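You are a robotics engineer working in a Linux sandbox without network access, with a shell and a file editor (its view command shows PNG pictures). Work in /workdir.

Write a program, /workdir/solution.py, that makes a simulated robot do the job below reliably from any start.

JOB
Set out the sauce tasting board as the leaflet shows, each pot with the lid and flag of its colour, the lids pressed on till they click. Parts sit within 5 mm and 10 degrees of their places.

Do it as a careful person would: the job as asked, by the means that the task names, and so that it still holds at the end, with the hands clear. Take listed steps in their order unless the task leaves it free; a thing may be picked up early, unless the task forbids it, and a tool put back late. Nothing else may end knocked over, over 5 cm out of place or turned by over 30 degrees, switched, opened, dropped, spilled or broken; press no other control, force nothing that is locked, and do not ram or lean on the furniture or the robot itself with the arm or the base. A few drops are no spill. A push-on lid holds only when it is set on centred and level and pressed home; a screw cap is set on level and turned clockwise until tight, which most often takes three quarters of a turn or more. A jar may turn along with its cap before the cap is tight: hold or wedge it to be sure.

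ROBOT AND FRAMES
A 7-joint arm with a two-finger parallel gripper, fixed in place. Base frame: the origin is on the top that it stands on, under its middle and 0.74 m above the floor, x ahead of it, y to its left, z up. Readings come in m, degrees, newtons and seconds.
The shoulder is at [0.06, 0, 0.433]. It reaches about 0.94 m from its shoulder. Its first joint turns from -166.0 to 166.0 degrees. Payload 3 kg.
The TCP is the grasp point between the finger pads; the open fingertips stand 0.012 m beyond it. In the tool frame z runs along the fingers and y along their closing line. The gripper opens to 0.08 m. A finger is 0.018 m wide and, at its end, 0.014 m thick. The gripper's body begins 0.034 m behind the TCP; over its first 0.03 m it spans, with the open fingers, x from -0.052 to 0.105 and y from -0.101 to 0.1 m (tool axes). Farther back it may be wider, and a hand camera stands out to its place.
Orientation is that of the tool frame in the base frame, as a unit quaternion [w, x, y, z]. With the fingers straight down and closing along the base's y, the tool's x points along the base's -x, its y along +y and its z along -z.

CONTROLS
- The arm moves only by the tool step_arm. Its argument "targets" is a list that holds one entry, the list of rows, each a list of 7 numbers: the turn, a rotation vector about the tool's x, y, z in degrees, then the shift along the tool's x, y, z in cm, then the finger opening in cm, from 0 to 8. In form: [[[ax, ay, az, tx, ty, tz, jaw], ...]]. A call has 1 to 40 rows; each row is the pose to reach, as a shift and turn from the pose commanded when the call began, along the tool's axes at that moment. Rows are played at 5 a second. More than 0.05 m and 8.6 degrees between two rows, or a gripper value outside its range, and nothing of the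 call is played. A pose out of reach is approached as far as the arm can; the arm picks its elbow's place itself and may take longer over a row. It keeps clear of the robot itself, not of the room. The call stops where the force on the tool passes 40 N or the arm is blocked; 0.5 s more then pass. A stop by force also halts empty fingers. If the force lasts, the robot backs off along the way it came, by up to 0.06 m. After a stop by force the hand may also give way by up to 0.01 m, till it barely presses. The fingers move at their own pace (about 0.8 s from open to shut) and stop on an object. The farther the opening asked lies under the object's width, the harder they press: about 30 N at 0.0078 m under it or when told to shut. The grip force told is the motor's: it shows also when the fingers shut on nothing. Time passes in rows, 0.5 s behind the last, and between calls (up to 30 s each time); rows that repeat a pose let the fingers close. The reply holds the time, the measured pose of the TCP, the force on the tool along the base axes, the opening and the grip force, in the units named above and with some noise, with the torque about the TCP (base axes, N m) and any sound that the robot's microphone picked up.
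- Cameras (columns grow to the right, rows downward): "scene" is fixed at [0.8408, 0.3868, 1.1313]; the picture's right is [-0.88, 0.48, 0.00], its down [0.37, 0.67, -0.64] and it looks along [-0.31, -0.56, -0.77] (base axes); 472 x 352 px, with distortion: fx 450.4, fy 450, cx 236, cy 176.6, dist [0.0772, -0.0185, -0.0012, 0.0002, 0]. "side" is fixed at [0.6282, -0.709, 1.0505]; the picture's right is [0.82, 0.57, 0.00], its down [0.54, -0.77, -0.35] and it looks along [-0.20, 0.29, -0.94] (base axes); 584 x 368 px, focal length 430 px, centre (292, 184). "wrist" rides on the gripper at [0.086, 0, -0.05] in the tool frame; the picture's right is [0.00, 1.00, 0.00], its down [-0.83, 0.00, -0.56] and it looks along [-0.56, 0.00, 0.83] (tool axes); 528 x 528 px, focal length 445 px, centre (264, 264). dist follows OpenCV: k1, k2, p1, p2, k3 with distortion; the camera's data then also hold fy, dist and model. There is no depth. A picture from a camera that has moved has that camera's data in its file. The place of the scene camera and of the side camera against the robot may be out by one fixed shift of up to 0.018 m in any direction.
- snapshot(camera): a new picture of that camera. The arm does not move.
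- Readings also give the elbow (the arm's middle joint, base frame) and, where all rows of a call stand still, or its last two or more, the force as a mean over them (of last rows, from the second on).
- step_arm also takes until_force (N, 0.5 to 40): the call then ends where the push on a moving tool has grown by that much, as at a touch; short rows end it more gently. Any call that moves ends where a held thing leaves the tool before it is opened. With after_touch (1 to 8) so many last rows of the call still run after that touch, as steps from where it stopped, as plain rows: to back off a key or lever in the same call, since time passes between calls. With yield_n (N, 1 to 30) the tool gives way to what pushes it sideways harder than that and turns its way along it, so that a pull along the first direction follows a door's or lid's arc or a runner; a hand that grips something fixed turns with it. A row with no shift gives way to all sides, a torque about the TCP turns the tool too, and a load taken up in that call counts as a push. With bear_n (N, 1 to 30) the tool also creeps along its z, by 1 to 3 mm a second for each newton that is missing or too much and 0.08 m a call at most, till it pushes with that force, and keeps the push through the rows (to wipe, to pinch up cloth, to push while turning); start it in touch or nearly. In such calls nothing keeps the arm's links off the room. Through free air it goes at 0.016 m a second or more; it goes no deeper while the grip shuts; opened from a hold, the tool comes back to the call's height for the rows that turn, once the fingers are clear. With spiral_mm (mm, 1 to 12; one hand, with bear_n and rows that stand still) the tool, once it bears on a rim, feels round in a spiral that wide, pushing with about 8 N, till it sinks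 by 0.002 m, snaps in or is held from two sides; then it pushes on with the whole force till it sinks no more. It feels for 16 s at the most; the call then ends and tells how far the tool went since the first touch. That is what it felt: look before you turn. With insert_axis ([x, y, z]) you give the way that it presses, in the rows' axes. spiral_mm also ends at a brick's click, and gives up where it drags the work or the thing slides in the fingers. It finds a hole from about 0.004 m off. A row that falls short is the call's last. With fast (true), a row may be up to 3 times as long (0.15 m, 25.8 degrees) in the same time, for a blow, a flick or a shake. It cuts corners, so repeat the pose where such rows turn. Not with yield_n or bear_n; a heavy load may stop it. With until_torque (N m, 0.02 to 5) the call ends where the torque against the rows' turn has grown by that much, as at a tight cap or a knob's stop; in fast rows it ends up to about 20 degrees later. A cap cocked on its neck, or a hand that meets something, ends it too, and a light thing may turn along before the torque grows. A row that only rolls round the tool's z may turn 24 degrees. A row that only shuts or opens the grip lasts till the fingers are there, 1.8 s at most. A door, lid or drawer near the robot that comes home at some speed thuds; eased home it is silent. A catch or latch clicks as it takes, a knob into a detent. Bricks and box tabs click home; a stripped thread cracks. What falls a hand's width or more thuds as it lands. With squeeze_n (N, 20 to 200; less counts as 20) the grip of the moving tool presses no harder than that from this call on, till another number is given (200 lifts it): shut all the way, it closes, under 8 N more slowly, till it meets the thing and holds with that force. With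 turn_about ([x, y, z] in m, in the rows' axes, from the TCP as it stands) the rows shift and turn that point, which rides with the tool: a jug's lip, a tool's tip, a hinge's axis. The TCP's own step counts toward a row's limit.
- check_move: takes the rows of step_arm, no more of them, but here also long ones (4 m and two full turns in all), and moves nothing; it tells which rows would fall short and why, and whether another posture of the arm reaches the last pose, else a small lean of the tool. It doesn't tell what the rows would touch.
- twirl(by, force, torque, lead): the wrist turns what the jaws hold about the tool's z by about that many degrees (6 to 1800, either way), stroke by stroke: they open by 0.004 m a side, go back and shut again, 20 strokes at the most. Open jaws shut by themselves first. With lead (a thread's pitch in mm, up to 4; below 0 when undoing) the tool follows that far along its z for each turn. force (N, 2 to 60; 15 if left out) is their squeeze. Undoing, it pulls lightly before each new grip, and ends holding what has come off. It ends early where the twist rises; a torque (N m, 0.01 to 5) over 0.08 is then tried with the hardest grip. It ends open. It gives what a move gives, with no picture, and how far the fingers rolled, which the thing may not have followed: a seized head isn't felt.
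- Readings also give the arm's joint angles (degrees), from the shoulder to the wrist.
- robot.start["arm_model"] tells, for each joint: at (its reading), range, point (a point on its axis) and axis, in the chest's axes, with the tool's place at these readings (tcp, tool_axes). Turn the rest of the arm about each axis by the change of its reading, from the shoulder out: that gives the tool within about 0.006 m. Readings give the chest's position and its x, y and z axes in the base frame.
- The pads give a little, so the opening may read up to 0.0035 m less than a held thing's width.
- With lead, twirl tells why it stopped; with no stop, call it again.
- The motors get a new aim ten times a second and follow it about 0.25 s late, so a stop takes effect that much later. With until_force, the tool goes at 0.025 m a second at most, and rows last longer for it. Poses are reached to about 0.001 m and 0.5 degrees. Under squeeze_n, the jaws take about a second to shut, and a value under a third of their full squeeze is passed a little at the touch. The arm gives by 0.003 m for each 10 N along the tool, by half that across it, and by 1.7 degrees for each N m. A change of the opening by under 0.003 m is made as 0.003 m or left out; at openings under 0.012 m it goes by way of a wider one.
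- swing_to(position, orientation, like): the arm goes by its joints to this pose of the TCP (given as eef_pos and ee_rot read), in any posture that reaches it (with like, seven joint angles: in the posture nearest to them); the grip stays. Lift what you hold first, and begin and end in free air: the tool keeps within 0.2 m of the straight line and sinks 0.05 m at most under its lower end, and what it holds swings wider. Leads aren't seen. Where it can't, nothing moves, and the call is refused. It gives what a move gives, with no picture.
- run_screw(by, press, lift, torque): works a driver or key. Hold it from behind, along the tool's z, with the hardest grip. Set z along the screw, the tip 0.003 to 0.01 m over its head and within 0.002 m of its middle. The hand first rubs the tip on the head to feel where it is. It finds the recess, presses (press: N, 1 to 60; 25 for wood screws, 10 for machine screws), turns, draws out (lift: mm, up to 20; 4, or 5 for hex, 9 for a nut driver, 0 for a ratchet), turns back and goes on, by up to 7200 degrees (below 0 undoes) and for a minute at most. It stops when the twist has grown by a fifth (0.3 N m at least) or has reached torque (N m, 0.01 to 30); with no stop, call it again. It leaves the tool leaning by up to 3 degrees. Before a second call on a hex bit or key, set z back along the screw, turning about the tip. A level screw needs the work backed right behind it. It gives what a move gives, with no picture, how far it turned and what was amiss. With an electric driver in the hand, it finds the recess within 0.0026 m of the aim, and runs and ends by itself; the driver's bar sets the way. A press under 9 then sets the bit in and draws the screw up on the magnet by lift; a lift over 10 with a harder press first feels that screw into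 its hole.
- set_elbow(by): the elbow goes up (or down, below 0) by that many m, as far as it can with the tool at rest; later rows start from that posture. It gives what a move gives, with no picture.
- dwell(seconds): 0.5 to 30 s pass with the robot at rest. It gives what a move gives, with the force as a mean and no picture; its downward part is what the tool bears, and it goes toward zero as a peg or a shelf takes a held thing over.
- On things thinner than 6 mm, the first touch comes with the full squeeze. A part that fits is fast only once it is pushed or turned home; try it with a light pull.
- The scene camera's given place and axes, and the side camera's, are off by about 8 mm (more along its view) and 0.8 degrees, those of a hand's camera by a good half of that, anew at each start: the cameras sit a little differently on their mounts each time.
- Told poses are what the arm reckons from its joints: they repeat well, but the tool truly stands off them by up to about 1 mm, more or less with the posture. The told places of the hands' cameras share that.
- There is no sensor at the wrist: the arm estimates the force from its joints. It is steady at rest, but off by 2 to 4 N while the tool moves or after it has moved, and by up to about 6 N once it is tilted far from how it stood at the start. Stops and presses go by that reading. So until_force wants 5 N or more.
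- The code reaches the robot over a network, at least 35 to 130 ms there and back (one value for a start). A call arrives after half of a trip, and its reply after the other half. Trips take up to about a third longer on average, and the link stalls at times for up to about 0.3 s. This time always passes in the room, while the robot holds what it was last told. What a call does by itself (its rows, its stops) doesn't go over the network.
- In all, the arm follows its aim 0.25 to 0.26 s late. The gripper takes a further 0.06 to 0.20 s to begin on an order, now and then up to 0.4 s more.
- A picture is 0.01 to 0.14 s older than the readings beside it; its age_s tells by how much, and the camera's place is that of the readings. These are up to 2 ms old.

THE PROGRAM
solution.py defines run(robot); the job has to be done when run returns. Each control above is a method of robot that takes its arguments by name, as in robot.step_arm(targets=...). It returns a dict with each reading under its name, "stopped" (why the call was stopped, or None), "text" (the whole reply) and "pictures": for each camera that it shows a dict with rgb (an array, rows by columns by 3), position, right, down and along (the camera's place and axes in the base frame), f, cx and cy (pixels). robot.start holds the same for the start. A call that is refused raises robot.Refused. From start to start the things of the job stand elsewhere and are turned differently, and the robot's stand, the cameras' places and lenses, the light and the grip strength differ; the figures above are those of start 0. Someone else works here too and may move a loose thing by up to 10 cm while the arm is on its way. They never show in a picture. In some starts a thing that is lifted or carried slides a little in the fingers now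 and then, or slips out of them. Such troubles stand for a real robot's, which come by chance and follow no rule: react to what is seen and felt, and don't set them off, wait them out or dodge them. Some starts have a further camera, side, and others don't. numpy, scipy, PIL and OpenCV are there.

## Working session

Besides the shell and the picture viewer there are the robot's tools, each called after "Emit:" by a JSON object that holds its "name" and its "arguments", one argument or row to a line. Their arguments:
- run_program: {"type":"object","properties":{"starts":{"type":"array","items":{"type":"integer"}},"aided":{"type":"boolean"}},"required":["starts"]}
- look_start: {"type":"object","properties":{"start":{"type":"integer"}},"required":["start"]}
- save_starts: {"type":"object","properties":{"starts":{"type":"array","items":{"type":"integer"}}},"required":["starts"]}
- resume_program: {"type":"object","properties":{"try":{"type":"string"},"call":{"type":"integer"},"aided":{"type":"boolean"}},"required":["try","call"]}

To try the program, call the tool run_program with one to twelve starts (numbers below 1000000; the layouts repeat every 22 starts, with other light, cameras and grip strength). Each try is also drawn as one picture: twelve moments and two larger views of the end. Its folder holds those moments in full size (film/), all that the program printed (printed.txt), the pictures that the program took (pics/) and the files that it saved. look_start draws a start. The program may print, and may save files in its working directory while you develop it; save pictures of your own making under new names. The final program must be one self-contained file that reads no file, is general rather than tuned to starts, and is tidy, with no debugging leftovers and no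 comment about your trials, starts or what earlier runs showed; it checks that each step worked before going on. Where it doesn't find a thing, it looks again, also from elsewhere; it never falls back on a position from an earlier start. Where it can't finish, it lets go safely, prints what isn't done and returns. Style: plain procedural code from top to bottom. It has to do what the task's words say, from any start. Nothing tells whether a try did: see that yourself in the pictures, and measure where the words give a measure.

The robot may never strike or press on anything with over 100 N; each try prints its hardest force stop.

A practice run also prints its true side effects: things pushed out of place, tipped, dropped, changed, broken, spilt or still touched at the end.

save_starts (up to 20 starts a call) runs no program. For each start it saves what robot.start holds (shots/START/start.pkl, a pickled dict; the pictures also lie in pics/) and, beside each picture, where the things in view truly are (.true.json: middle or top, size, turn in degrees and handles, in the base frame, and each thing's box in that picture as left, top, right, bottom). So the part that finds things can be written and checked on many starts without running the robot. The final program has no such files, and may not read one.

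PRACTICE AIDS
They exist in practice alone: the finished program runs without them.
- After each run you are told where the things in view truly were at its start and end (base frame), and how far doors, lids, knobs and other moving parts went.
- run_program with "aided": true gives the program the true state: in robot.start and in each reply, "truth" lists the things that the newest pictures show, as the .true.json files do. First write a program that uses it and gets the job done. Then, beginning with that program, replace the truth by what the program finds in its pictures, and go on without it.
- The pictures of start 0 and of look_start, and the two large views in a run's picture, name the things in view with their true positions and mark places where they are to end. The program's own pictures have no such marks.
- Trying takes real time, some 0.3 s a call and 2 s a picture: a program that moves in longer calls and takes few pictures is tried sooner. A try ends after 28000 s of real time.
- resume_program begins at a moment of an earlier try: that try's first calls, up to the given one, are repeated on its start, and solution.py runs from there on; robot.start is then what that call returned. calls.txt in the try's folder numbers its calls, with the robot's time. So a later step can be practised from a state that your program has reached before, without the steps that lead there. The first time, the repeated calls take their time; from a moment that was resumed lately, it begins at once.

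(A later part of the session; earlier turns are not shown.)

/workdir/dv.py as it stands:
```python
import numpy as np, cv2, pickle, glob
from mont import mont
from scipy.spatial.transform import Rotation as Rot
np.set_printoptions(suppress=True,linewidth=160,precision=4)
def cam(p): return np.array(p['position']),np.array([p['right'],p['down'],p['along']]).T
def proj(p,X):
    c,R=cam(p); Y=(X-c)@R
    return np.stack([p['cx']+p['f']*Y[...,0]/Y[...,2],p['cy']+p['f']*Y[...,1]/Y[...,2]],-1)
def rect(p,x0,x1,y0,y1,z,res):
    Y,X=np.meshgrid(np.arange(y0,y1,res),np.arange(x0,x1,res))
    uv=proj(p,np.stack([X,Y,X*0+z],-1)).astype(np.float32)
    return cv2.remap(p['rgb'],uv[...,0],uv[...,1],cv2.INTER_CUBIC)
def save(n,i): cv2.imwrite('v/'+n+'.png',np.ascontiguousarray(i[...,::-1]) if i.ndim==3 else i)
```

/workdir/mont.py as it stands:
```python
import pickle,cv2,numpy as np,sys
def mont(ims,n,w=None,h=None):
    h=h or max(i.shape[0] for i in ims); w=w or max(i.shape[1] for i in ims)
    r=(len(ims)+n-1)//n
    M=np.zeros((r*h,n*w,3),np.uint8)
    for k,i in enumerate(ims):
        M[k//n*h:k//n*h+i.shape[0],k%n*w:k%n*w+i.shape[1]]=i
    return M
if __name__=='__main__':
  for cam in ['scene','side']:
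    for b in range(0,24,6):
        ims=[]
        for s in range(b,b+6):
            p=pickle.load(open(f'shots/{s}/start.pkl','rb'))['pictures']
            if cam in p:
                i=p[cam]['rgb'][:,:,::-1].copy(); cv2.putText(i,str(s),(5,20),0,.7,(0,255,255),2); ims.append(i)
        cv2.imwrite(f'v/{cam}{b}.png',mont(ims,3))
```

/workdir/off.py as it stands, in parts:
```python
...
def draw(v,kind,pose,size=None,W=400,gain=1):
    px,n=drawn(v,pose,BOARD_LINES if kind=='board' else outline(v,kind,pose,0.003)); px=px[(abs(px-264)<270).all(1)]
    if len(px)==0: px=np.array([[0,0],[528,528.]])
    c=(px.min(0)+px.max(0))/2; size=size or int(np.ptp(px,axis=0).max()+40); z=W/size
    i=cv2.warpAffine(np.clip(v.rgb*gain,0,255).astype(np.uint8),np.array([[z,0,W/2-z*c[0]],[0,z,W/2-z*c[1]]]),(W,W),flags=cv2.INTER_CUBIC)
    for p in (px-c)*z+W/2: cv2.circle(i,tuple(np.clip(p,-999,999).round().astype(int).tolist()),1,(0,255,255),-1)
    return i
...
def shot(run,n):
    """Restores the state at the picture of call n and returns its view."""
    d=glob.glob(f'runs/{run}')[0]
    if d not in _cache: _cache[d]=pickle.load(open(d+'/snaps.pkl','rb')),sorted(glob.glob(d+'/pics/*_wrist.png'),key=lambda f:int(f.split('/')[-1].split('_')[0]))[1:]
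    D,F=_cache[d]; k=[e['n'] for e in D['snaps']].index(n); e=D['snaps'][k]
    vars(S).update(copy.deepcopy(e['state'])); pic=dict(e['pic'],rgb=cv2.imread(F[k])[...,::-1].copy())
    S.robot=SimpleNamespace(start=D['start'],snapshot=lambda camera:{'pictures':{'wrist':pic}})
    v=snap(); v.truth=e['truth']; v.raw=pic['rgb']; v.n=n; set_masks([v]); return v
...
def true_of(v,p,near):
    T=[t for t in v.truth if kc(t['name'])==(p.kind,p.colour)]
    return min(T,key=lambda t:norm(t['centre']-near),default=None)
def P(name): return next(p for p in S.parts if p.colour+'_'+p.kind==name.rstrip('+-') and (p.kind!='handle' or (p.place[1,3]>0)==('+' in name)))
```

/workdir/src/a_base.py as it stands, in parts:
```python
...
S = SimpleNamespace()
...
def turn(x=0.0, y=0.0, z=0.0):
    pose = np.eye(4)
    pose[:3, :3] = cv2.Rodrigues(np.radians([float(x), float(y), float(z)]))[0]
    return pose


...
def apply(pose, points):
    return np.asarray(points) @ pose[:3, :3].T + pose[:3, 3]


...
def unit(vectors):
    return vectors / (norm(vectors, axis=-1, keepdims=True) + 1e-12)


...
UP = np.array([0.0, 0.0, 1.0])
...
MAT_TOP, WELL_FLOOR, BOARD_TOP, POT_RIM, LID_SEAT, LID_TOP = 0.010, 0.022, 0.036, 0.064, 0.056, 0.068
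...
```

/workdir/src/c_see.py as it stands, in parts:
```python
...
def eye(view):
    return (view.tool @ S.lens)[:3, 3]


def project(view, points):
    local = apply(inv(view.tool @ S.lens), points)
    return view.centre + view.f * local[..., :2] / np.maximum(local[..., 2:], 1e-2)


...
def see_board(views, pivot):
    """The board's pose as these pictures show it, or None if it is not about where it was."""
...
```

```bash
cd /workdir && cat off.py rep.py t13.py t14.py t10.py; ls runs | tail -30; ls runs/013_start0; df -h /workdir | tail -1
```

```text
import os; os.environ['OMP_NUM_THREADS']='1'; os.environ['OPENBLAS_NUM_THREADS']='1'
import pickle,time,sys,glob
from dv import mont,save
for f in sorted(glob.glob('src/[a-y]_*.py')): exec(compile(open(f).read(),f,'exec'))
np.set_printoptions(suppress=True,linewidth=170,precision=2)
def load(path):
    D=pickle.load(open(path,'rb')); S.robot=SimpleNamespace(start=D['start']); S.lens=LENS; S.parts=kit(); S.held=None; S.beside=[]
    V=[]
    for e in D['log']:
        S.robot.snapshot=lambda camera:{'pictures':{'wrist':e['pic']}}; S.tool=e['tool']; S.reply={'width':e['width']}
        v=snap(); v.e=e; v.tag=e['tag']; V.append(v)
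    return D,V
SV=(0,1,2,4,5,6,7,8,9,10,11,12)
NAMES={'maple':'yellow','ginger':'orange','chilli':'red','herb':'green','celery':'green','carrot':'orange','board':'black'}
def kc(n): w=n.split(); return w[-1],NAMES.get(w[0],w[0])
MID={'pot':.021,'lid':.006,'cup':.0455,'flag':.04,'handle':.0355}
def draw(v,kind,pose,size=None,W=400,gain=1):
    px,n=drawn(v,pose,BOARD_LINES if kind=='board' else outline(v,kind,pose,0.003)); px=px[(abs(px-264)<270).all(1)]
    if len(px)==0: px=np.array([[0,0],[528,528.]])
    c=(px.min(0)+px.max(0))/2; size=size or int(np.ptp(px,axis=0).max()+40); z=W/size
    i=cv2.warpAffine(np.clip(v.rgb*gain,0,255).astype(np.uint8),np.array([[z,0,W/2-z*c[0]],[0,z,W/2-z*c[1]]]),(W,W),flags=cv2.INTER_CUBIC)
    for p in (px-c)*z+W/2: cv2.circle(i,tuple(np.clip(p,-999,999).round().astype(int).tolist()),1,(0,255,255),-1)
    return i
import copy
_cache={}
def shot(run,n):
    """Restores the state at the picture of call n and returns its view."""
    d=glob.glob(f'runs/{run}')[0]
    if d not in _cache: _cache[d]=pickle.load(open(d+'/snaps.pkl','rb')),sorted(glob.glob(d+'/pics/*_wrist.png'),key=lambda f:int(f.split('/')[-1].split('_')[0]))[1:]
    D,F=_cache[d]; k=[e['n'] for e in D['snaps']].index(n); e=D['snaps'][k]
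    vars(S).update(copy.deepcopy(e['state'])); pic=dict(e['pic'],rgb=cv2.imread(F[k])[...,::-1].copy())
    S.robot=SimpleNamespace(start=D['start'],snapshot=lambda camera:{'pictures':{'wrist':pic}})
    v=snap(); v.truth=e['truth']; v.raw=pic['rgb']; v.n=n; set_masks([v]); return v
def shots(run):
    d=glob.glob(f'runs/{run}')[0]; return pickle.load(open(d+'/snaps.pkl','rb'))['snaps']
def true_of(v,p,near):
    T=[t for t in v.truth if kc(t['name'])==(p.kind,p.colour)]
    return min(T,key=lambda t:norm(t['centre']-near),default=None)
def P(name): return next(p for p in S.parts if p.colour+'_'+p.kind==name.rstrip('+-') and (p.kind!='handle' or (p.place[1,3]>0)==('+' in name)))
import sys,glob,re
for d in sorted(glob.glob(f'runs/{sys.argv[1]}*'),key=lambda d:int(d.split('start')[1])):
    try: L=open(d+'/log.txt').read().split('\n')
    except FileNotFoundError: continue
    o=[]
    def nm(n): return n[0]+n.split('_')[1][0].upper()
    for l in L:
        m=re.search(r'#(\d+) +insert (\S+) pecks (\S+) ?(click)?',l)
        if m: o.append(nm(m[2])+(m[3] if m[3]!='1' else '')+('(noclick)' if 'lid' in m[2] and not m[4] else '')); continue
        m=re.search(r'#(\d+) +(!+\w+) (\S*)',l)
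        if m: o.append(f"{m[2]}:{nm(m[3]) if re.match(r'(yel|ora|red|gre|bla)',m[3]) else ''}#{m[1]}"); continue
        m=re.search(r'#(\d+) .*!STOP (.*)',l)
        if m: o.append(f"[{'SLIP' if 'left the' in m[2] else m[2][:50]}#{m[1]}]"); continue
        m=re.search(r'#(\d+) .*(heard: (?!snap)\w+|out of reach)',l)
        if m: o.append(f"[{m[2]}#{m[1]}]"); continue
        m=re.search(r'#(\d+) .*PLAN (\S+) PARK',l)
        if m: o.append(f"park:{nm(m[2])}#{m[1]}"); continue
        m=re.search(r'#(\d+) .*find_parts (\d+) lost: \[(.+)\]',l)
        if m: o.append(f"lost{m[2]}:{''.join(nm(x) for x in re.findall(r'[a-z_]+',m[3]))}#{m[1]}")
    print(d.split('start')[1],'|',' '.join(o),'|',L[-2].strip(),'swings',sum(l.endswith(' swing') for l in L))
__name__='x'; exec(open('t10.py').read())
def dry():
    o=[]
    for kind in BODIES:
        for n in range(10):
            L=[p for p in S.parts if p.kind==kind and not in_place(p) and p.pose is not None]
            if not L: break
            pl=cheapest(plan_move(p,False) for p in L) or cheapest(plan_move(p,True) for p in L) or cheapest(plan_clearing(p) for p in L)
            if not pl: o.append(f'{[p.colour for p in L]}{kind} NONE'); break
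            p=pl.part; a,b=p.pose@pl.grip,pl.target@pl.grip
            if pl.cost>3.5 or not pl.final: o.append(f"{p.colour[0]}{p.kind[0].upper()}{'' if pl.final else '*PARK*'}{'FINE'*pl.way.fine} {pl.cost:.1f}({180-tilt(a):.0f},{180-tilt(b):.0f})")
            believe(p,pl.target)
    return ' '.join(o)
if sys.argv[0]=='t13.py':
  for s in map(int,sys.argv[1:]):
    D,V=restore(s); t0=time.time()
    print(s,dry(),f'{time.time()-t0:.0f}s')
__name__='x'; exec(open('t10.py').read())
from collections import Counter
def names(but): return ['table','mat','board','frack','hrack','stand','foot','post','tray','food','leaf']+[q.colour[0]+q.kind for q in S.parts if q.pose is not None and q is not but for b in part_solids(q.kind,q.pose)]
def why(p,pose,fine=False):
    spins=np.array([turn(z=a) for a in range(0,360,15 if p.kind in ROUND else 180)]); sol=obstacles(but=p); N=names(p); R=[]; nr=0
    for k,w in enumerate(ways_to_grip(p.kind,fine)):
        tools=pose@spins@w.pose; ok=(-tools[:,2,2]>.34)&(tools[:,2,0]>-.6)&(abs(tools[:,2,1])<.75)
        if not ok.any(): continue
        J,st=postures(tools[ok])
        for i,t,j,c in zip(np.where(ok)[0],tools[ok],J,st):
            if c==np.inf: nr+=1; continue
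            lifted=shift(z=.05)@t; stops=[t,t@shift(z=-.03),t@shift(z=-.06),shift(z=.025)@t,lifted,raised(lifted,.17)]
            a=gaps(swept(np.vstack(fingers(w.opening)),stops[:2]),sol); b=gaps(swept(PALM,stops),sol)
            R.append((min(a.min(),b.min()-.002),f'  way{k} b{angle_between(-w.pose[:3,2],UP):.0f} spin{i} lean{180-tilt(t):.0f} strain{c:.1f} tips {N[a.argmin()]} {a.min()*1e3:.0f} palm {N[b.argmin()]} {b.min()*1e3:.0f}'))
    print(' unreachable',nr,'reachable',len(R)); [print(r[1]) for r in sorted(R,reverse=True)[:4]]
if sys.argv[0]=='t14.py':
  for s,i in ((1,0),(7,12),(8,0),(11,14),(12,3),(12,6)):
    D,V=restore(s); p=S.parts[i]
    for q in S.parts[:i]: q.pose=S.board@q.place
    print(s,p.colour,p.kind,'base',heart(p.kind,p.pose),'station',apply(inv(S.station),heart(p.kind,p.pose))*1000,'axis',(inv(S.station)@p.pose)[:3,2])
    why(p,p.pose); 
    if i==14: why(p,S.board@p.place)
exec(open('off.py').read())
def restore(s):
    D,V=load(f'runs/007_start{s}/log.pkl'); st=pickle.load(open(f'v/state{s}.pkl','rb')); vars(S).update(st); return D,V
if __name__=='__main__':
  for s in map(int,sys.argv[1:]):
    D,V=restore(s); V=V[:10]
    T={t['name']:t for v in V for t in v.e['truth']}
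    if s==7: print(T['maple sauce pot'])
    for col in COLUMN:
        sp=colour_spots(V,col)
        for n,t in T.items():
            k,c=kc(n)
            if c==col and k in('pot','cup'):
                d=norm(sp-t['centre'],axis=1); o=np.where(d<.05)[0]
                print(s,n,t['tilt'],[(int(i),((sp[i]-t['centre'])*1000).round().tolist()) for i in o],len(showing(V,np.array(t['centre']))))
005_start2
006_start2
007_start0
007_start1
007_start10
007_start11
007_start12
007_start2
007_start4
007_start5
007_start6
007_start7
007_start8
007_start9
008_start2
009_start2
010_start2
011_start2
011_start5
011_start6
012_start2
012_start5
013_start0
013_start1
013_start11
013_start2
013_start3
013_start4
013_start5
013_start8
calls.txt
film
film.png
log.txt
pics
printed.txt
snaps.pkl
solution.py
/dev/vda        252G  2.6G   79G   4% /
```

```bash
cd /workdir && python3 rep.py 013
```

```text
0 | gP yP oP rP yL yL(noclick) !press_lid:yL#128 !press_lid:yL#135 !press_lid:yL#142 !press_lid:yL#149 !press_lid:yL#156 !press_lid:yL#163 !press_lid:yL#170 !press_lid:yL#177 !press_lid:yL#184 !press_lid:yL#191 !press_lid:yL#198 !press_lid:yL#205 !press_lid:yL#212 !press_lid:yL#219 yF rF oF gF2 oC bH bH | 632.1 #367 END ['yellow_lid', 'orange_lid', 'red_lid', 'green_lid', 'green_cup'] real 606s pics 86 swings 5
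1 | oP rP gP park:yP#80 !!REFUSED:#91 !confirm:yP#102 park:yP#113 !confirm:yP#116 park:yP#127 !confirm:yP#130 !confirm:yP#144 park:yP#155 !confirm:yP#158 park:yP#169 !confirm:yP#172 park:yP#183 !confirm:yP#186 !confirm:yP#200 park:yP#211 !confirm:yP#214 park:yP#225 !confirm:yP#228 park:yP#239 !confirm:yP#242 !confirm:yP#256 rL gL oL3 yL(noclick) yL(noclick) yL(noclick) yL(noclick) yL(noclick) yL(noclick) yL(noclick) yL(noclick) yL(noclick) yL(noclick) yL(noclick) yL(noclick) yL(noclick) yF rF oF gF gC oC bH3 bH2 | 1156.6 #684 END ['yellow_pot', 'yellow_lid'] real 1045s pics 180 swings 19
2 | [SLIP#37] !lose:oP#37 oP rP yP gP oL2 gL rL yL2 yF rF oF2 gF gF4 oC [SLIP#294] !travel:#294 gC-1 !lose:gC#294 lost3:gC#306 lost9:gC#333 bH8 !confirm:bH#371 lost3:gC#380 bH park:bH#395 !!REFUSED:#398 [out of reach#399] !travel:#399 park:bH#399 !!REFUSED:#402 [out of reach#403] !travel:#403 park:bH#403 !!REFUSED:#406 [out of reach#407] !travel:#407 park:bH#407 !!REFUSED:#410 [out of reach#411] !travel:#411 park:bH#411 !!REFUSED:#414 [out of reach#415] !travel:#415 park:bH#415 !!REFUSED:#418 [out of reach#419] !travel:#419 park:bH#419 !!REFUSED:#422 [out of reach#423] !travel:#423 park:bH#423 !!REFUSED:#426 [out of reach#427] !travel:#427 park:bH#427 !!REFUSED:#430 [out of reach#431] !travel:#431 park:bH#431 !!REFUSED:#434 [out of reach#435] !travel:#435 park:bH#435 !!REFUSED:#438 [out of reach#439] !travel:#439 park:bH#439 !!REFUSED:#442 [out of reach#443] !travel:#443 park:bH#443 !!REFUSED:#446 [out of reach#447] !travel:#447 park:bH#447 !!REFUSED:#450 [out of reach#451] !travel:#451 lost9:gC#480 | 784.5 #480 END ['green_cup', 'black_handle-'] real 731s pics 116 swings 20
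3 | oP rP gP yP oL2 gL rL2 yL yF rF oF gF gC oC bH [out of reach#285] bH | 560.0 #322 END [] real 566s pics 85 swings 6
4 | oP gP rP yP gL4 oL yL rL yF !confirm:yF#193 rF2 oF gF park:gC#254 gC park:oC#283 !confirm:oC#297 oC bH bH | 715.3 #380 END ['yellow_flag'] real 647s pics 99 swings 10
5 | oP [SLIP#53] !lose:rP#53 gP yP park:rP#94 !confirm:rP#108 rP gL oL2 rL yL yF8 rF oF4 yF3 !lose:yF#311 gF yF oC gC [SLIP#390] !lose:bH#390 bH | 761.8 #446 END ['black_handle-'] real 729s pics 118 swings 7
8 | oP rP gP yP gL oL3 rL yL yF rF gF oF8 oF8 !confirm:oF#292 park:oF#301 !lose:oF#305 gC8 !confirm:gC#352 bH bH3 | 724.7 #426 END ['orange_flag', 'green_cup', 'orange_cup'] real 771s pics 118 swings 6
11 | yP rP gP park:oP#85 oP oL gL5 !!REFUSED:#167 rL8(noclick) !confirm:rL#197 !press_lid:rL#207 yL2 yF rF2 oF gF oC gC bH bH | 678.0 #393 END [] real 639s pics 103 swings 8
```

View /workdir/runs/013_start3/film.png

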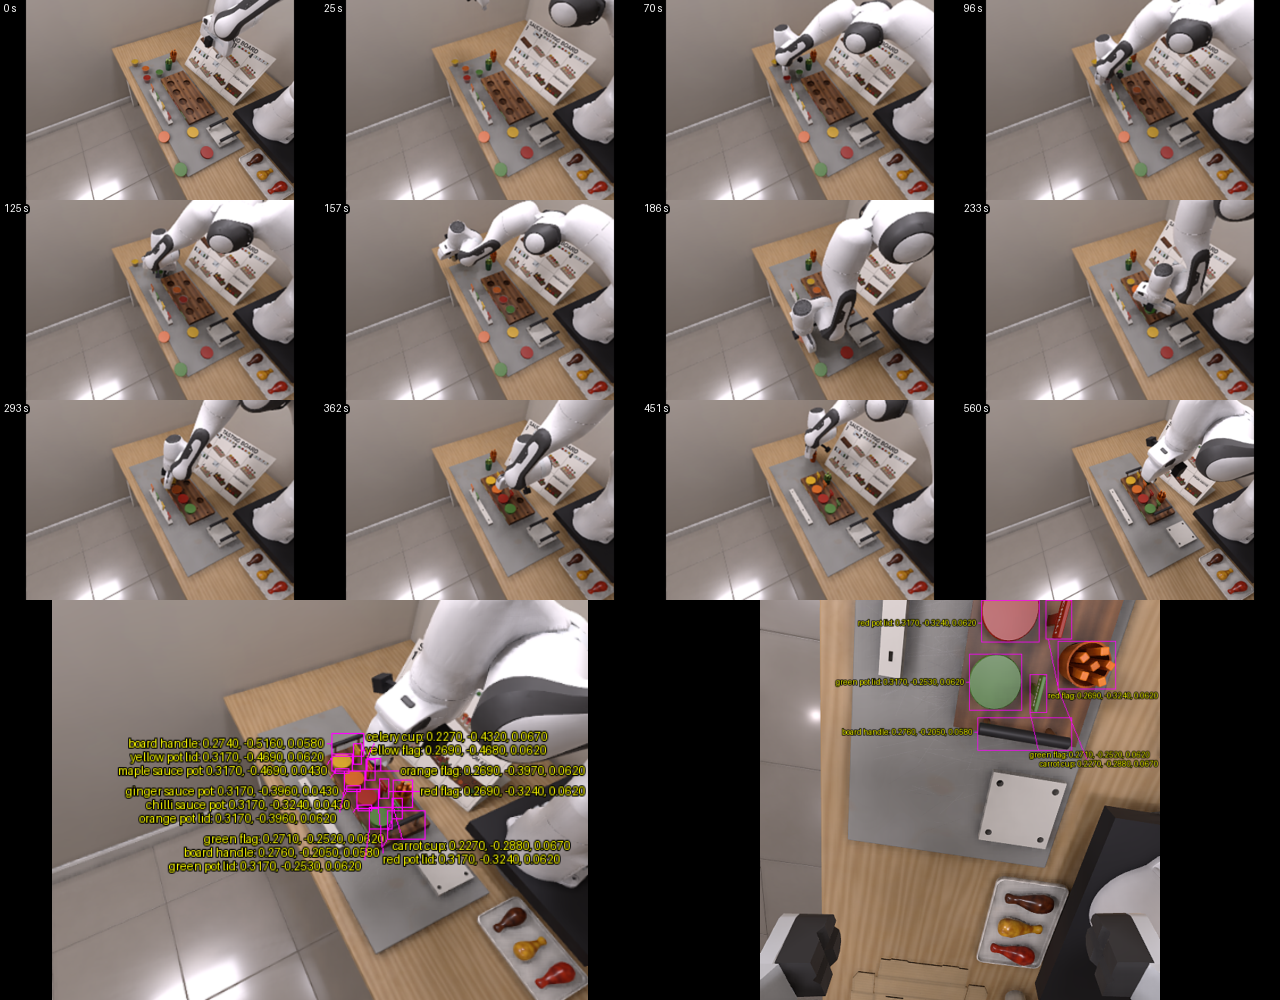

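```bash
cd /workdir && cat > lg.sh <<'E'
#!/bin/bash
# lg.sh RUN from to : log lines
awk -v a=$2 -v b=$3 '{n=substr($2,2)+0; if(n>=a&&n<=b)print}' runs/$1/log.txt | cut -c8-${4:-230} | sed 's/ q \[[^]]*\]//; s/stopped in row/row/; s/: the push on the tool grew.*//; s/until_force/uf/'
E
chmod +x lg.sh; ./lg.sh 013_start0 92 136
```

```text
#92   see_held [-0.0 -0.0 0.1][-0.1 0.1 -0.0] [0.63, 0.56, 0.56, 0.29] at [316 -324 64] tilt 1 err [-0.1 -0.1 -0.1] ttilt 1
#92   see_board [-0.0 -0.3 0.0][-0.0 -0.0 0.0] total [-0.7 -0.5 -0.6][0.1 -0.2 -0.0] 0.73
#93   . step_ 14 {'uf': 6} [317.4 -324.5 56.7] F [-0 -0 1] w50.1 STOP row 13: the force on the tool changed by as much as was asked; the commanded pose now lies on the row's li
#93  insert red_pot pecks 1 
#94  . step_ 7  [316.8 -324.1 56.6] F [-0 0 1] w64.2  
#95  . step_ 6  [325.7 -333.7 115.4] F [1 -1 -1] w64.2  
#96  confirm red_pot 0.36 at [316 -323 43] tilt 0 err [0.0 0.7 0.2] ttilt 0 moved [-0.4 1.0 -0.3] inplace
#96 == PLAN yellow_lid final cost 0.0 lean 0,0 
#98   . step_ 14  [447.4 -153.5 82.9] F [-0 0 2] w71.1  
#99  confirm yellow_lid 0.13 at [447 -154 16] tilt 0 err [0.5 0.2 0.0] ttilt 0 moved [-0.2 -0.4 0.0] 
#100  . step_ 15 {'uf': 9} [447.0 -154.1 22.9] F [0 -1 -1] w71.1  
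#101  . step_ 7 {'squeeze_n': 40} [447.0 -154.0 22.9] F [0 -1 -0] w57.3  
#102  . step_ 8  [446.7 -154.3 73.6] F [1 -1 0] w57.3  
#104    . step_ 17  [316.4 -467.9 106.5] F [-1 -0 -1] w57.3  
#105   see_held [0.1 -0.5 -0.5][-0.4 -0.4 -0.0] [0.71, 0.71, 0.42, 0.43] at [316 -468 100] tilt 1 err [0.1 -0.2 0.5] ttilt 1
#105   see_board [0.1 -0.2 0.1][0.0 -0.0 0.0] total [-0.7 -0.7 -0.5][0.1 -0.2 0.0] 0.72
#106   . step_ 5  [316.7 -467.2 83.0] F [-2 2 -2] w57.3  
#107   see_held [-0.0 -0.1 0.0][0.0 0.1 0.0] [0.75, 0.75, 0.76, 0.76] at [316 -468 76] tilt 0 err [-0.6 0.4 -0.0] ttilt 0
#107   see_board [-0.1 0.3 0.0][0.0 -0.0 -0.0] total [-0.7 -0.3 -0.4][0.1 -0.2 -0.0] 0.65
#108   . step_ 11 {'uf': 6} [316.8 -466.6 70.3] F [-1 -1 0] w57.3 STOP row 9: the force on the tool changed by as much as was asked; the commanded pose now lies on the row's li
#109   . step_ 11 {'uf': 28} [318.4 -468.8 64.3] F [-2 5 23] w57.0  ['heard: snap']
#109  insert yellow_lid pecks 1 click
#110  . step_ 7  [318.3 -469.0 64.5] F [0 -1 -1] w71.1  
#111  . step_ 7  [317.1 -466.8 113.9] F [0 0 -0] w71.1  
#112  confirm yellow_lid -0.05 at [319 -471 59] tilt 0 err [2.4 -2.2 -3.5] ttilt 0 moved [1.3 -2.0 1.2] 
#112 == PLAN yellow_lid final cost 0.0 lean 0,0 
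#114   . step_ 5  [319.5 -471.6 126.1] F [2 -2 -1] w71.1  
#115  confirm yellow_lid -0.01 at [319 -470 59] tilt 0 err [2.0 -1.1 -3.0] ttilt 0 moved [-0.4 1.2 0.5] inplace
#116  . step_ 14 {'uf': 9} [319.2 -470.0 66.7] F [1 -0 0] w71.1  
#117  . step_ 7 {'squeeze_n': 40} [319.2 -469.9 66.7] F [1 -0 0] w56.8  
#118  . step_ 8  [318.7 -469.9 116.5] F [0 -0 -1] w56.8  
#120    . step_ 4  [316.9 -467.4 107.2] F [1 0 -1] w56.8  
#121   see_held [2.8 -0.5 -2.8][-0.2 -0.5 0.0] [0.71, 0.7, 0.32, 0.34] at [314 -466 103] tilt 1 err [0.5 -0.0 -0.5] ttilt 1
#121   see_board [0.3 0.1 -0.2][0.0 -0.0 -0.0] total [-0.5 -0.3 -0.6][0.1 -0.2 -0.0] 0.72
#122   . step_ 5  [319.8 -469.2 81.0] F [1 -1 -1] w56.8  
#123   see_held [0.1 -0.1 -0.0][0.1 0.1 -0.0] [0.73, 0.73, 0.41, 0.73] at [317 -468 76] tilt 1 err [-0.7 0.2 -0.6] ttilt 1
#123   see_board [-0.3 -0.2 0.1][0.0 -0.0 -0.0] total [-0.6 -0.5 -0.5][0.1 -0.2 -0.1] 0.63
#124   . step_ 11 {'uf': 6} [320.2 -469.1 67.1] F [0 -1 0] w56.8 STOP row 10: the force on the tool changed by as much as was asked; the commanded pose now lies on the row's lin
#125   . step_ 11 {'uf': 28} [319.6 -470.0 64.6] F [0 -1 0] w56.8 STOP row 9: the force on the tool changed by as much as was asked; the commanded pose now lies on the row's lin
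#125  insert yellow_lid pecks 1 
#126  . step_ 7  [319.7 -468.6 64.8] F [0 -0 0] w70.6  
#127  . step_ 7  [319.3 -469.3 124.5] F [-0 0 -1] w70.6  
#128  confirm yellow_lid 0.10 at [317 -468 61] tilt 0 err [-0.3 -1.2 -1.3] ttilt 0 moved [-0.4 0.5 0.7] inplace
#128 !press_lid yellow_lid
#130   . step_ 7  [317.1 -468.1 122.6] F [2 2 -1] w0.0  
#131  . step_ 4  [316.8 -467.8 83.3] F [-0 -1 0] w0.0  
#132  . step_ 15 {'uf': 28} [317.3 -468.9 80.2] F [-1 1 2] w0.0 STOP row 10: the force on the tool changed by as much as was asked; the commanded pose now lies on the row's lin
#133  . step_ 7  [316.8 -468.6 80.2] F [0 0 4] w15.0  
#134  . step_ 6  [316.8 -468.5 139.3] F [-2 -2 -1] w15.0  
#135  confirm yellow_lid 0.12 at [317 -469 62] tilt 0 err [0.3 -0.5 -0.3] ttilt 0 moved [0.6 -0.3 1.0] inplace
#135 !press_lid yellow_lid
```

```bash
cd /workdir && sed -i 's/s\/: the push on the tool grew.\*\/\//s\/: the force on the tool changed.*\/\//' lg.sh; grep -n "PLAN yellow_flag\|insert yellow_flag" runs/013_start5/log.txt | cut -c1-100; ./lg.sh 013_start5 205 252 170 | grep -v see_board
```

```text
233: 361.6 #202 == PLAN yellow_flag final cost 0.1 lean 0,0 
279: 414.2 #238  insert yellow_flag pecks 8 
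337: 487.7 #284 == PLAN yellow_flag final cost 0.2 lean 7,0 
359: 512.4 #303  insert yellow_flag pecks 3 
363: 516.5 #306 == PLAN yellow_flag final cost 0.2 lean 7,0 
405: 571.5 #337 == PLAN yellow_flag final cost 5.9 lean 29,48 
420: 599.1 #351  insert yellow_flag pecks 1 
#205    . swing   [440.1 -326.6 300.4] F [1 0 -1] w16.8  
#206   . step_ 6  [441.0 -326.6 138.7] F [1 -0 1] w16.8  
#207  confirm yellow_flag 0.12 at [441 -324 50] tilt 0 err [0.6 1.7 0.0] ttilt 0 moved [0.3 2.0 -0.0] 
#208  . step_ 15 {'uf': 9} [440.9 -324.3 78.8] F [2 1 1] w16.8  
#209  . step_ 7 {'squeeze_n': 40} [440.8 -324.3 78.8] F [1 2 2] w3.6  
#210  . step_ 8  [441.1 -324.2 128.5] F [0 1 -4] w3.4  
#212    . step_ 22  [292.3 -456.1 160.1] F [2 1 -1] w3.6  
#213    . step_ 5  [269.0 -468.3 134.8] F [2 0 1] w3.6  
#214   see_held [-1.1 -0.2 -0.3][-0.4 0.3 -0.2] [0.67, 0.47, 0.47, 0.55] at [269 -469 106] tilt 0 err [-0.2 -2.3 0.1] ttilt 0
#215   . step_ 5  [268.6 -467.7 112.1] F [1 1 0] w3.6  
#216   see_held [-0.2 0.0 0.3][-0.0 0.4 -0.1] [0.59, 0.44, 0.44, 0.45] at [268 -469 83] tilt 1 err [0.4 -2.7 0.0] ttilt 0
#217   . step_ 14 {'uf': 6} [269.7 -467.7 99.3] F [0 -1 0] w3.4 STOP row 9
#218   . step_ 4  [268.9 -465.9 112.9] F [3 3 -3] w3.4  
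#219   see_held [-0.2 0.0 0.3][-0.1 0.1 -0.1] [0.57, 0.44, 0.45, 0.47] at [269 -467 84] tilt 0 err [0.6 -2.3 -0.5] ttilt 1
#220   . step_ 14 {'uf': 6} [267.5 -465.6 104.9] F [1 2 1] w3.4 STOP row 7
#221   . step_ 3  [270.2 -466.0 113.4] F [0 2 -2] w3.6  
#222   see_held [-0.3 0.0 0.2][0.2 0.1 -0.1] [0.59, 0.5, 0.47, 0.44] at [270 -468 84] tilt 1 err [-0.2 -2.0 -1.1] ttilt 1
#223   . step_ 15 {'uf': 6} [269.3 -464.8 104.9] F [0 1 1] w3.6 STOP row 7
#224   . step_ 3  [269.5 -464.9 113.3] F [1 0 -2] w3.6  
#225   see_held [-0.3 0.0 0.2][0.0 0.1 -0.1] [0.61, 0.45, 0.52, 0.46] at [269 -467 84] tilt 0 err [0.3 -3.1 -1.4] ttilt 1
#226   . step_ 14 {'uf': 6} [269.1 -466.6 104.7] F [1 1 -3] w3.4 STOP row 7
#227   . step_ 3  [270.0 -465.2 113.1] F [1 1 -2] w3.6  
#228   see_held [-0.2 0.0 0.2][0.1 0.1 -0.1] [0.61, 0.46, 0.51, 0.45] at [270 -468 83] tilt 0 err [0.9 -2.6 -0.9] ttilt 1
#229   . step_ 14 {'uf': 6} [270.3 -465.6 104.9] F [1 2 1] w3.6 STOP row 7
#230   . step_ 3  [269.6 -465.6 113.2] F [1 -0 -2] w3.6  
#231   see_held [-0.2 0.0 0.2][0.0 0.1 -0.1] [0.6, 0.46, 0.5, 0.49] at [269 -468 83] tilt 0 err [0.5 -3.2 -2.0] ttilt 1
#232   . step_ 14 {'uf': 6} [268.2 -465.0 104.7] F [2 2 1] w3.6 STOP row 7
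#233   . step_ 3  [268.9 -465.5 113.8] F [1 1 -3] w3.6  
#234   see_held [-0.2 0.0 0.2][0.1 0.1 -0.1] [0.61, 0.43, 0.44, 0.49] at [269 -468 83] tilt 0 err [-0.2 -3.3 -1.6] ttilt 1
#235   . step_ 15 {'uf': 6} [269.4 -463.4 104.9] F [1 2 -1] w3.6 STOP row 8
#236   . step_ 3  [268.0 -464.6 114.2] F [2 2 -2] w3.6  
#237   see_held [-0.2 0.0 0.2][0.0 0.1 -0.1] [0.62, 0.48, 0.47, 0.54] at [268 -468 84] tilt 0 err [0.0 -3.8 -1.3] ttilt 2
#238   . step_ 15 {'uf': 6} [269.0 -467.0 103.1] F [-0 0 -1] w3.4 STOP row 9
#238  insert yellow_flag pecks 8 
#239  . step_ 7  [267.8 -466.7 103.2] F [1 1 0] w17.3  
#240  . step_ 6  [268.2 -465.0 163.0] F [1 2 -1] w17.3  
#241  confirm yellow_flag 0.07 at [267 -464 72] tilt 7 err [-0.5 3.9 10.2] ttilt 4 moved [-3.8 8.9 -0.5] 
#241 == PLAN red_flag final cost 0.1 lean 0,0 
#242   check: would fall short: row 14, 15 (row 14: joint 7 at its end (1 is at the shoulder); short by 0.004 m and 66.0 degrees; another posture of the arm reache
#242   swing
#243    . step_ 6  [268.4 -463.1 300.6] F [1 1 -3] w17.3  
#244    . swing   [440.4 -257.7 299.8] F [1 1 0] w17.3  
#245   . step_ 6  [439.7 -257.6 139.2] F [0 2 -1] w17.3  
#246  confirm red_flag 0.06 at [440 -258 50] tilt 0 err [0.1 0.1 0.0] ttilt 0 moved [-0.1 0.2 -0.0] 
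#247  . step_ 15 {'uf': 9} [439.8 -257.9 79.3] F [1 1 -1] w17.3  
#248  . step_ 7 {'squeeze_n': 40} [440.0 -257.9 79.3] F [1 0 -0] w3.6  
#249  . step_ 7  [439.4 -257.7 129.4] F [2 1 -3] w3.6  
#250    check: would fall short: row 15, 16 (row 15: joint 7 at its end (1 is at the shoulder); short by 0.003 m and 63.0 degrees; another posture of the arm reach
#250    swing
#251     . step_ 7  [439.8 -257.5 299.7] F [3 0 -2] w3.6  
#252     . swing   [269.5 -323.6 299.7] F [1 2 -2] w3.6  
```

```bash
cd /workdir && cat > t20.py <<'E'
exec(open('off.py').read())
run=sys.argv[1]; ims=[]
for n in map(int,sys.argv[3:]):
    v=shot(run,n); p=P(sys.argv[2]); pose=v.tool@inv(S.grip) if S.held else p.pose
    v.rgb=v.raw.astype(np.float32)
    ims.append(cv2.resize(v.raw,(500,500))); ims.append(draw(v,p.kind,pose,W=500))
save('a',mont(ims,4))
E
python3 t20.py 013_start5 yellow_flag 207 214 216 237; cat dv.py | grep -n "def "
```

```text
5:def cam(p): return np.array(p['position']),np.array([p['right'],p['down'],p['along']]).T
6:def proj(p,X):
9:def rect(p,x0,x1,y0,y1,z,res):
13:def save(n,i): cv2.imwrite('v/'+n+'.png',np.ascontiguousarray(i[...,::-1]) if i.ndim==3 else i)
```

View /workdir/v/a.png

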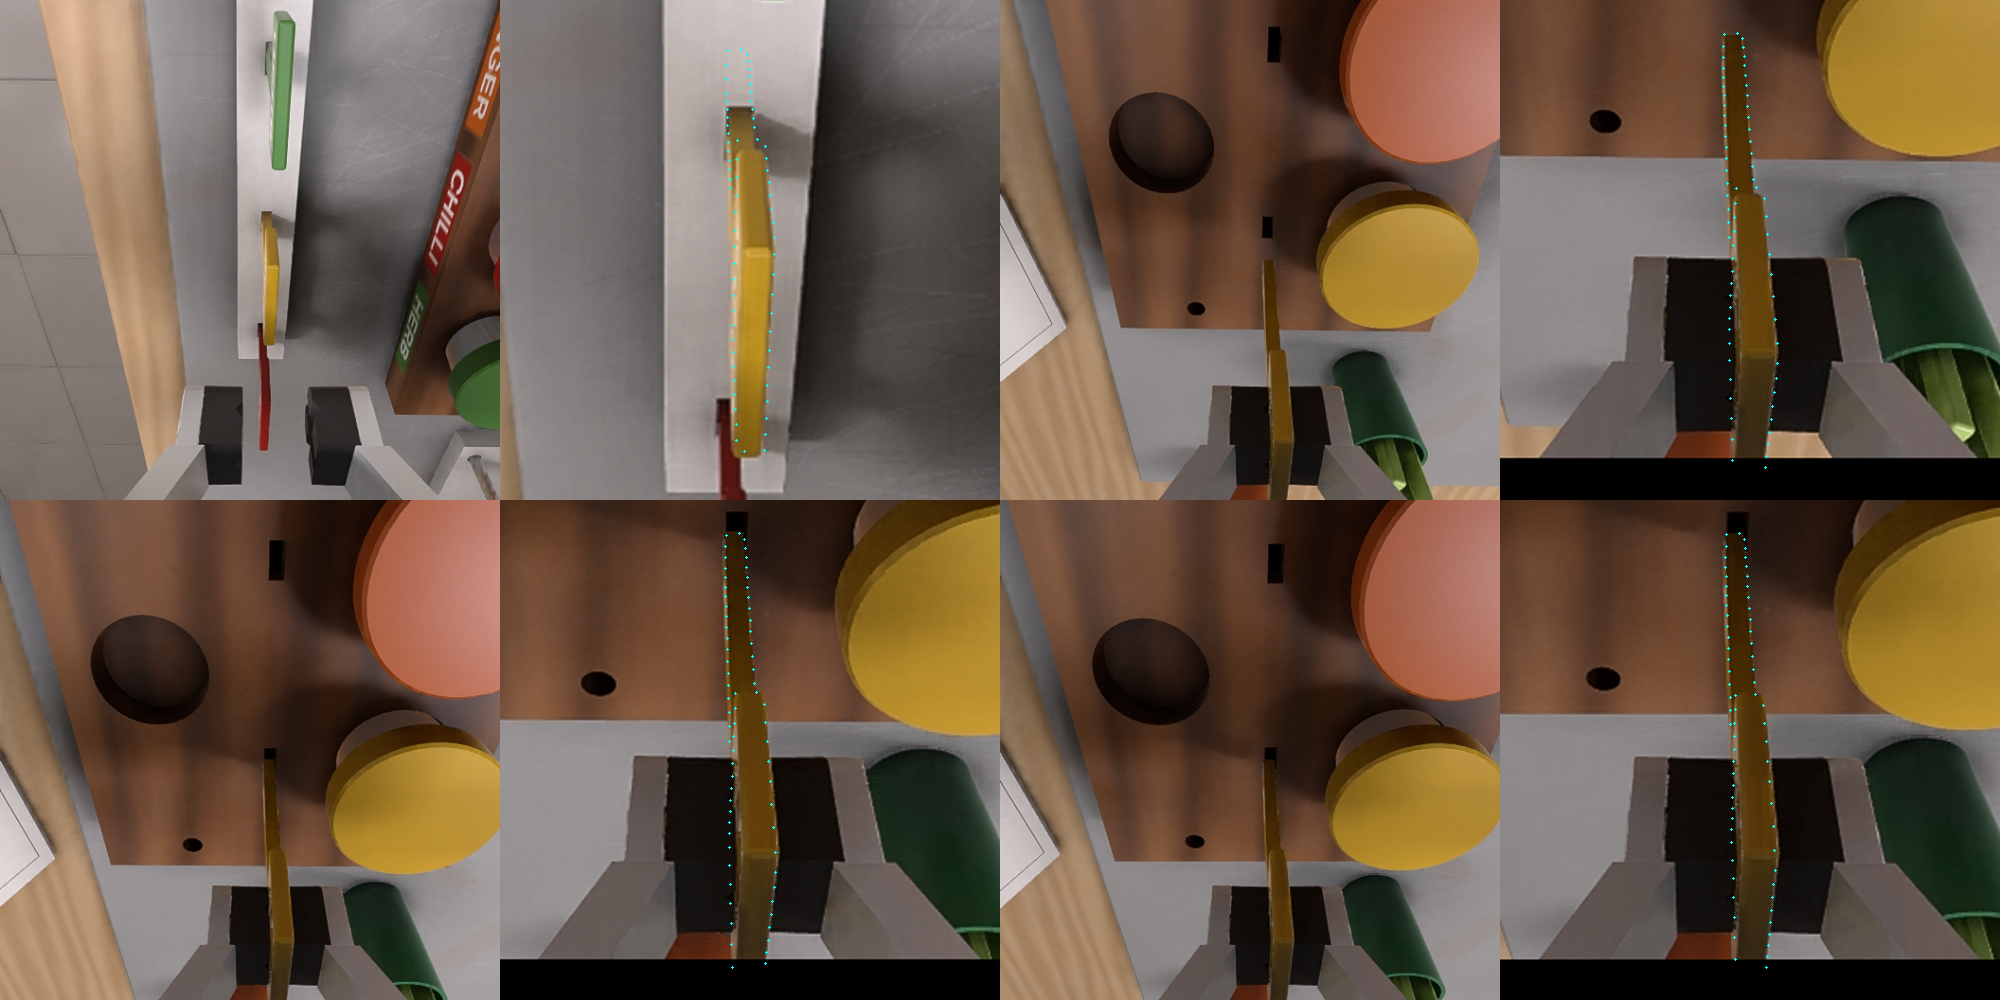

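```bash
cd /workdir && ./lg.sh 013_start8 226 306 170 | grep -v " . fit\|check:" | grep -v "see_board" | awk 'NR<14 || NR>75'; python3 t20.py 013_start8 orange_flag 304; cp v/a.png v/b.png; ./lg.sh 013_start5 337 343 170 | grep -v " . fit"
```

```text
#226     . step_ 7  [512.0 492.2 299.8] F [0 -1 -1] w3.6  
#227     . swing   [446.0 318.9 300.2] F [1 1 -1] w3.6  
#228    . step_ 8  [446.4 318.4 135.2] F [-1 1 -1] w3.6  
#229   see_held [0.0 -0.1 0.3][-0.7 -1.8 -0.1] [0.63, 0.57, 0.55, 0.46] at [447 319 106] tilt 2 err [0.3 -0.3 -1.1] ttilt 0
#230   . step_ 5  [445.4 319.4 112.1] F [-0 -0 -0] w3.6  
#231   see_held [-0.7 0.4 -0.2][0.2 -0.4 -0.1] [0.6, 0.49, 0.49, 0.4] at [446 320 83] tilt 1 err [1.3 0.6 -1.0] ttilt 2
#232   . step_ 15 {'uf': 6} [445.0 319.0 104.0] F [-1 -0 0] w3.6 STOP row 7
#233   . step_ 3  [445.0 318.7 112.1] F [0 1 -0] w3.6  
#234   see_held [-1.3 0.3 -0.8][0.3 -0.4 -0.0] [0.63, 0.48, 0.5, 0.39] at [447 319 84] tilt 0 err [3.0 1.3 -0.2] ttilt 2
#235   . step_ 15 {'uf': 6} [443.6 318.3 104.0] F [1 1 1] w3.6 STOP row 7
#236   . step_ 3  [444.4 319.5 111.2] F [2 2 0] w3.6  
#237   see_held [-0.3 0.1 0.2][0.1 -0.2 -0.1] [0.62, 0.37, 0.4, 0.48] at [447 320 83] tilt 0 err [3.8 1.1 -0.3] ttilt 2
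#238   . step_ 14 {'uf': 6} [443.3 318.9 103.9] F [2 2 0] w3.6 STOP row 7
#305  . step_ 15 {'uf': 9} [481.5 299.5 70.2] F [-1 0 2] w48.0 STOP row 12
#305  !lose orange_flag
#306   . step_ 7  [481.0 299.0 70.0] F [-1 1 2] w58.0  
#337  confirm green_flag 0.15 at [269 -254 61] tilt 0 err [-0.2 -2.0 -0.7] ttilt 0 moved [0.1 -0.8 -0.2] inplace
#337 == PLAN yellow_flag final cost 5.9 lean 29,48 
#339   . step_ 22  [268.8 -525.7 147.9] F [-1 1 0] w16.5  
#340   . step_ 5  [265.9 -534.7 107.3] F [0 0 0] w16.5  
#341  confirm yellow_flag 0.12 at [268 -475 51] tilt 77 err [0.9 0.7 1.2] ttilt 77 moved [0.7 1.2 1.2] 
#342  . step_ 14 {'uf': 9} [268.4 -504.0 57.2] F [2 1 1] w16.5  
#343  . step_ 7 {'squeeze_n': 40} [268.4 -504.1 57.2] F [2 1 1] w3.6  
```

View /workdir/v/b.png

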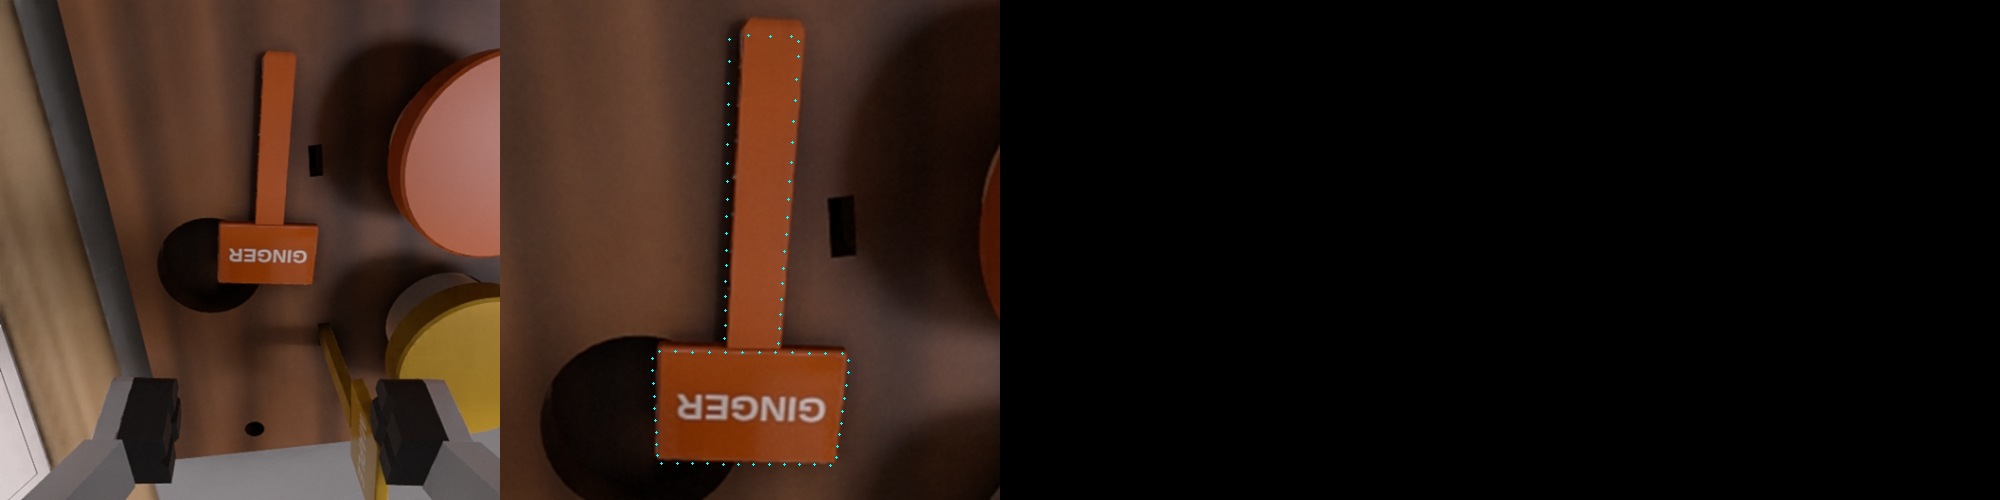

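```bash
cd /workdir && cat > t21.py <<'E'
exec(open('off.py').read())
v=shot('013_start8',304); p=P('orange_flag'); print(true_of(v,p,p.pose[:3,3]))
B=see_board([v],S.board); print(inv(S.board)@B); S.board=B
pose=p.pose.copy()
# lay flat on board top
ax=pose[:3,2].copy(); ax[2]=0; ax=unit(ax); F=np.eye(4); F[:3,0]=UP; F[:3,2]=ax; F[:3,1]=np.cross(ax,UP); F[:3,3]=pose[:3,3]; F[2,3]=apply(B,apply(inv(B),pose[:3,3])*[1,1,0]+UP*BOARD_TOP)[2]+.0036
F=F@turn(x=float(sys.argv[1]))
z,y=np.meshgrid(np.arange(-8,86,.06),np.arange(-24,24,.06)); pts=apply(F,np.dstack([0*y,y,z])/1000)
im=cv2.remap(v.raw,project(v,pts).astype(np.float32),None,cv2.INTER_CUBIC); im=np.clip(im*1.6,0,255).astype(np.uint8)
for k in range(-5,86,5): cv2.line(im,(int((k+8)/.06),0),(int((k+8)/.06),15),(255,255,255)); cv2.putText(im,str(k),(int((k+8)/.06),30),0,.5,(255,255,255))
for k in range(-20,24,5): cv2.line(im,(0,int((k+24)/.06)),(15,int((k+24)/.06)),(255,255,255)); cv2.putText(im,str(k),(20,int((k+24)/.06)),0,.5,(255,255,255))
save('a',im)
E
python3 t21.py 0
```

```text
{'name': 'orange flag', 'centre': [0.45, 0.303, 0.038], 'size': [0.036, 0.004, 0.08], 'yaw': 81.0, 'tilt': 90, 'foot_top_z': [0.036, 0.04]}
[[ 1.  0.  0.  0.]
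 [-0.  1. -0.  0.]
 [-0.  0.  1.  0.]
 [ 0.  0.  0.  1.]]
```

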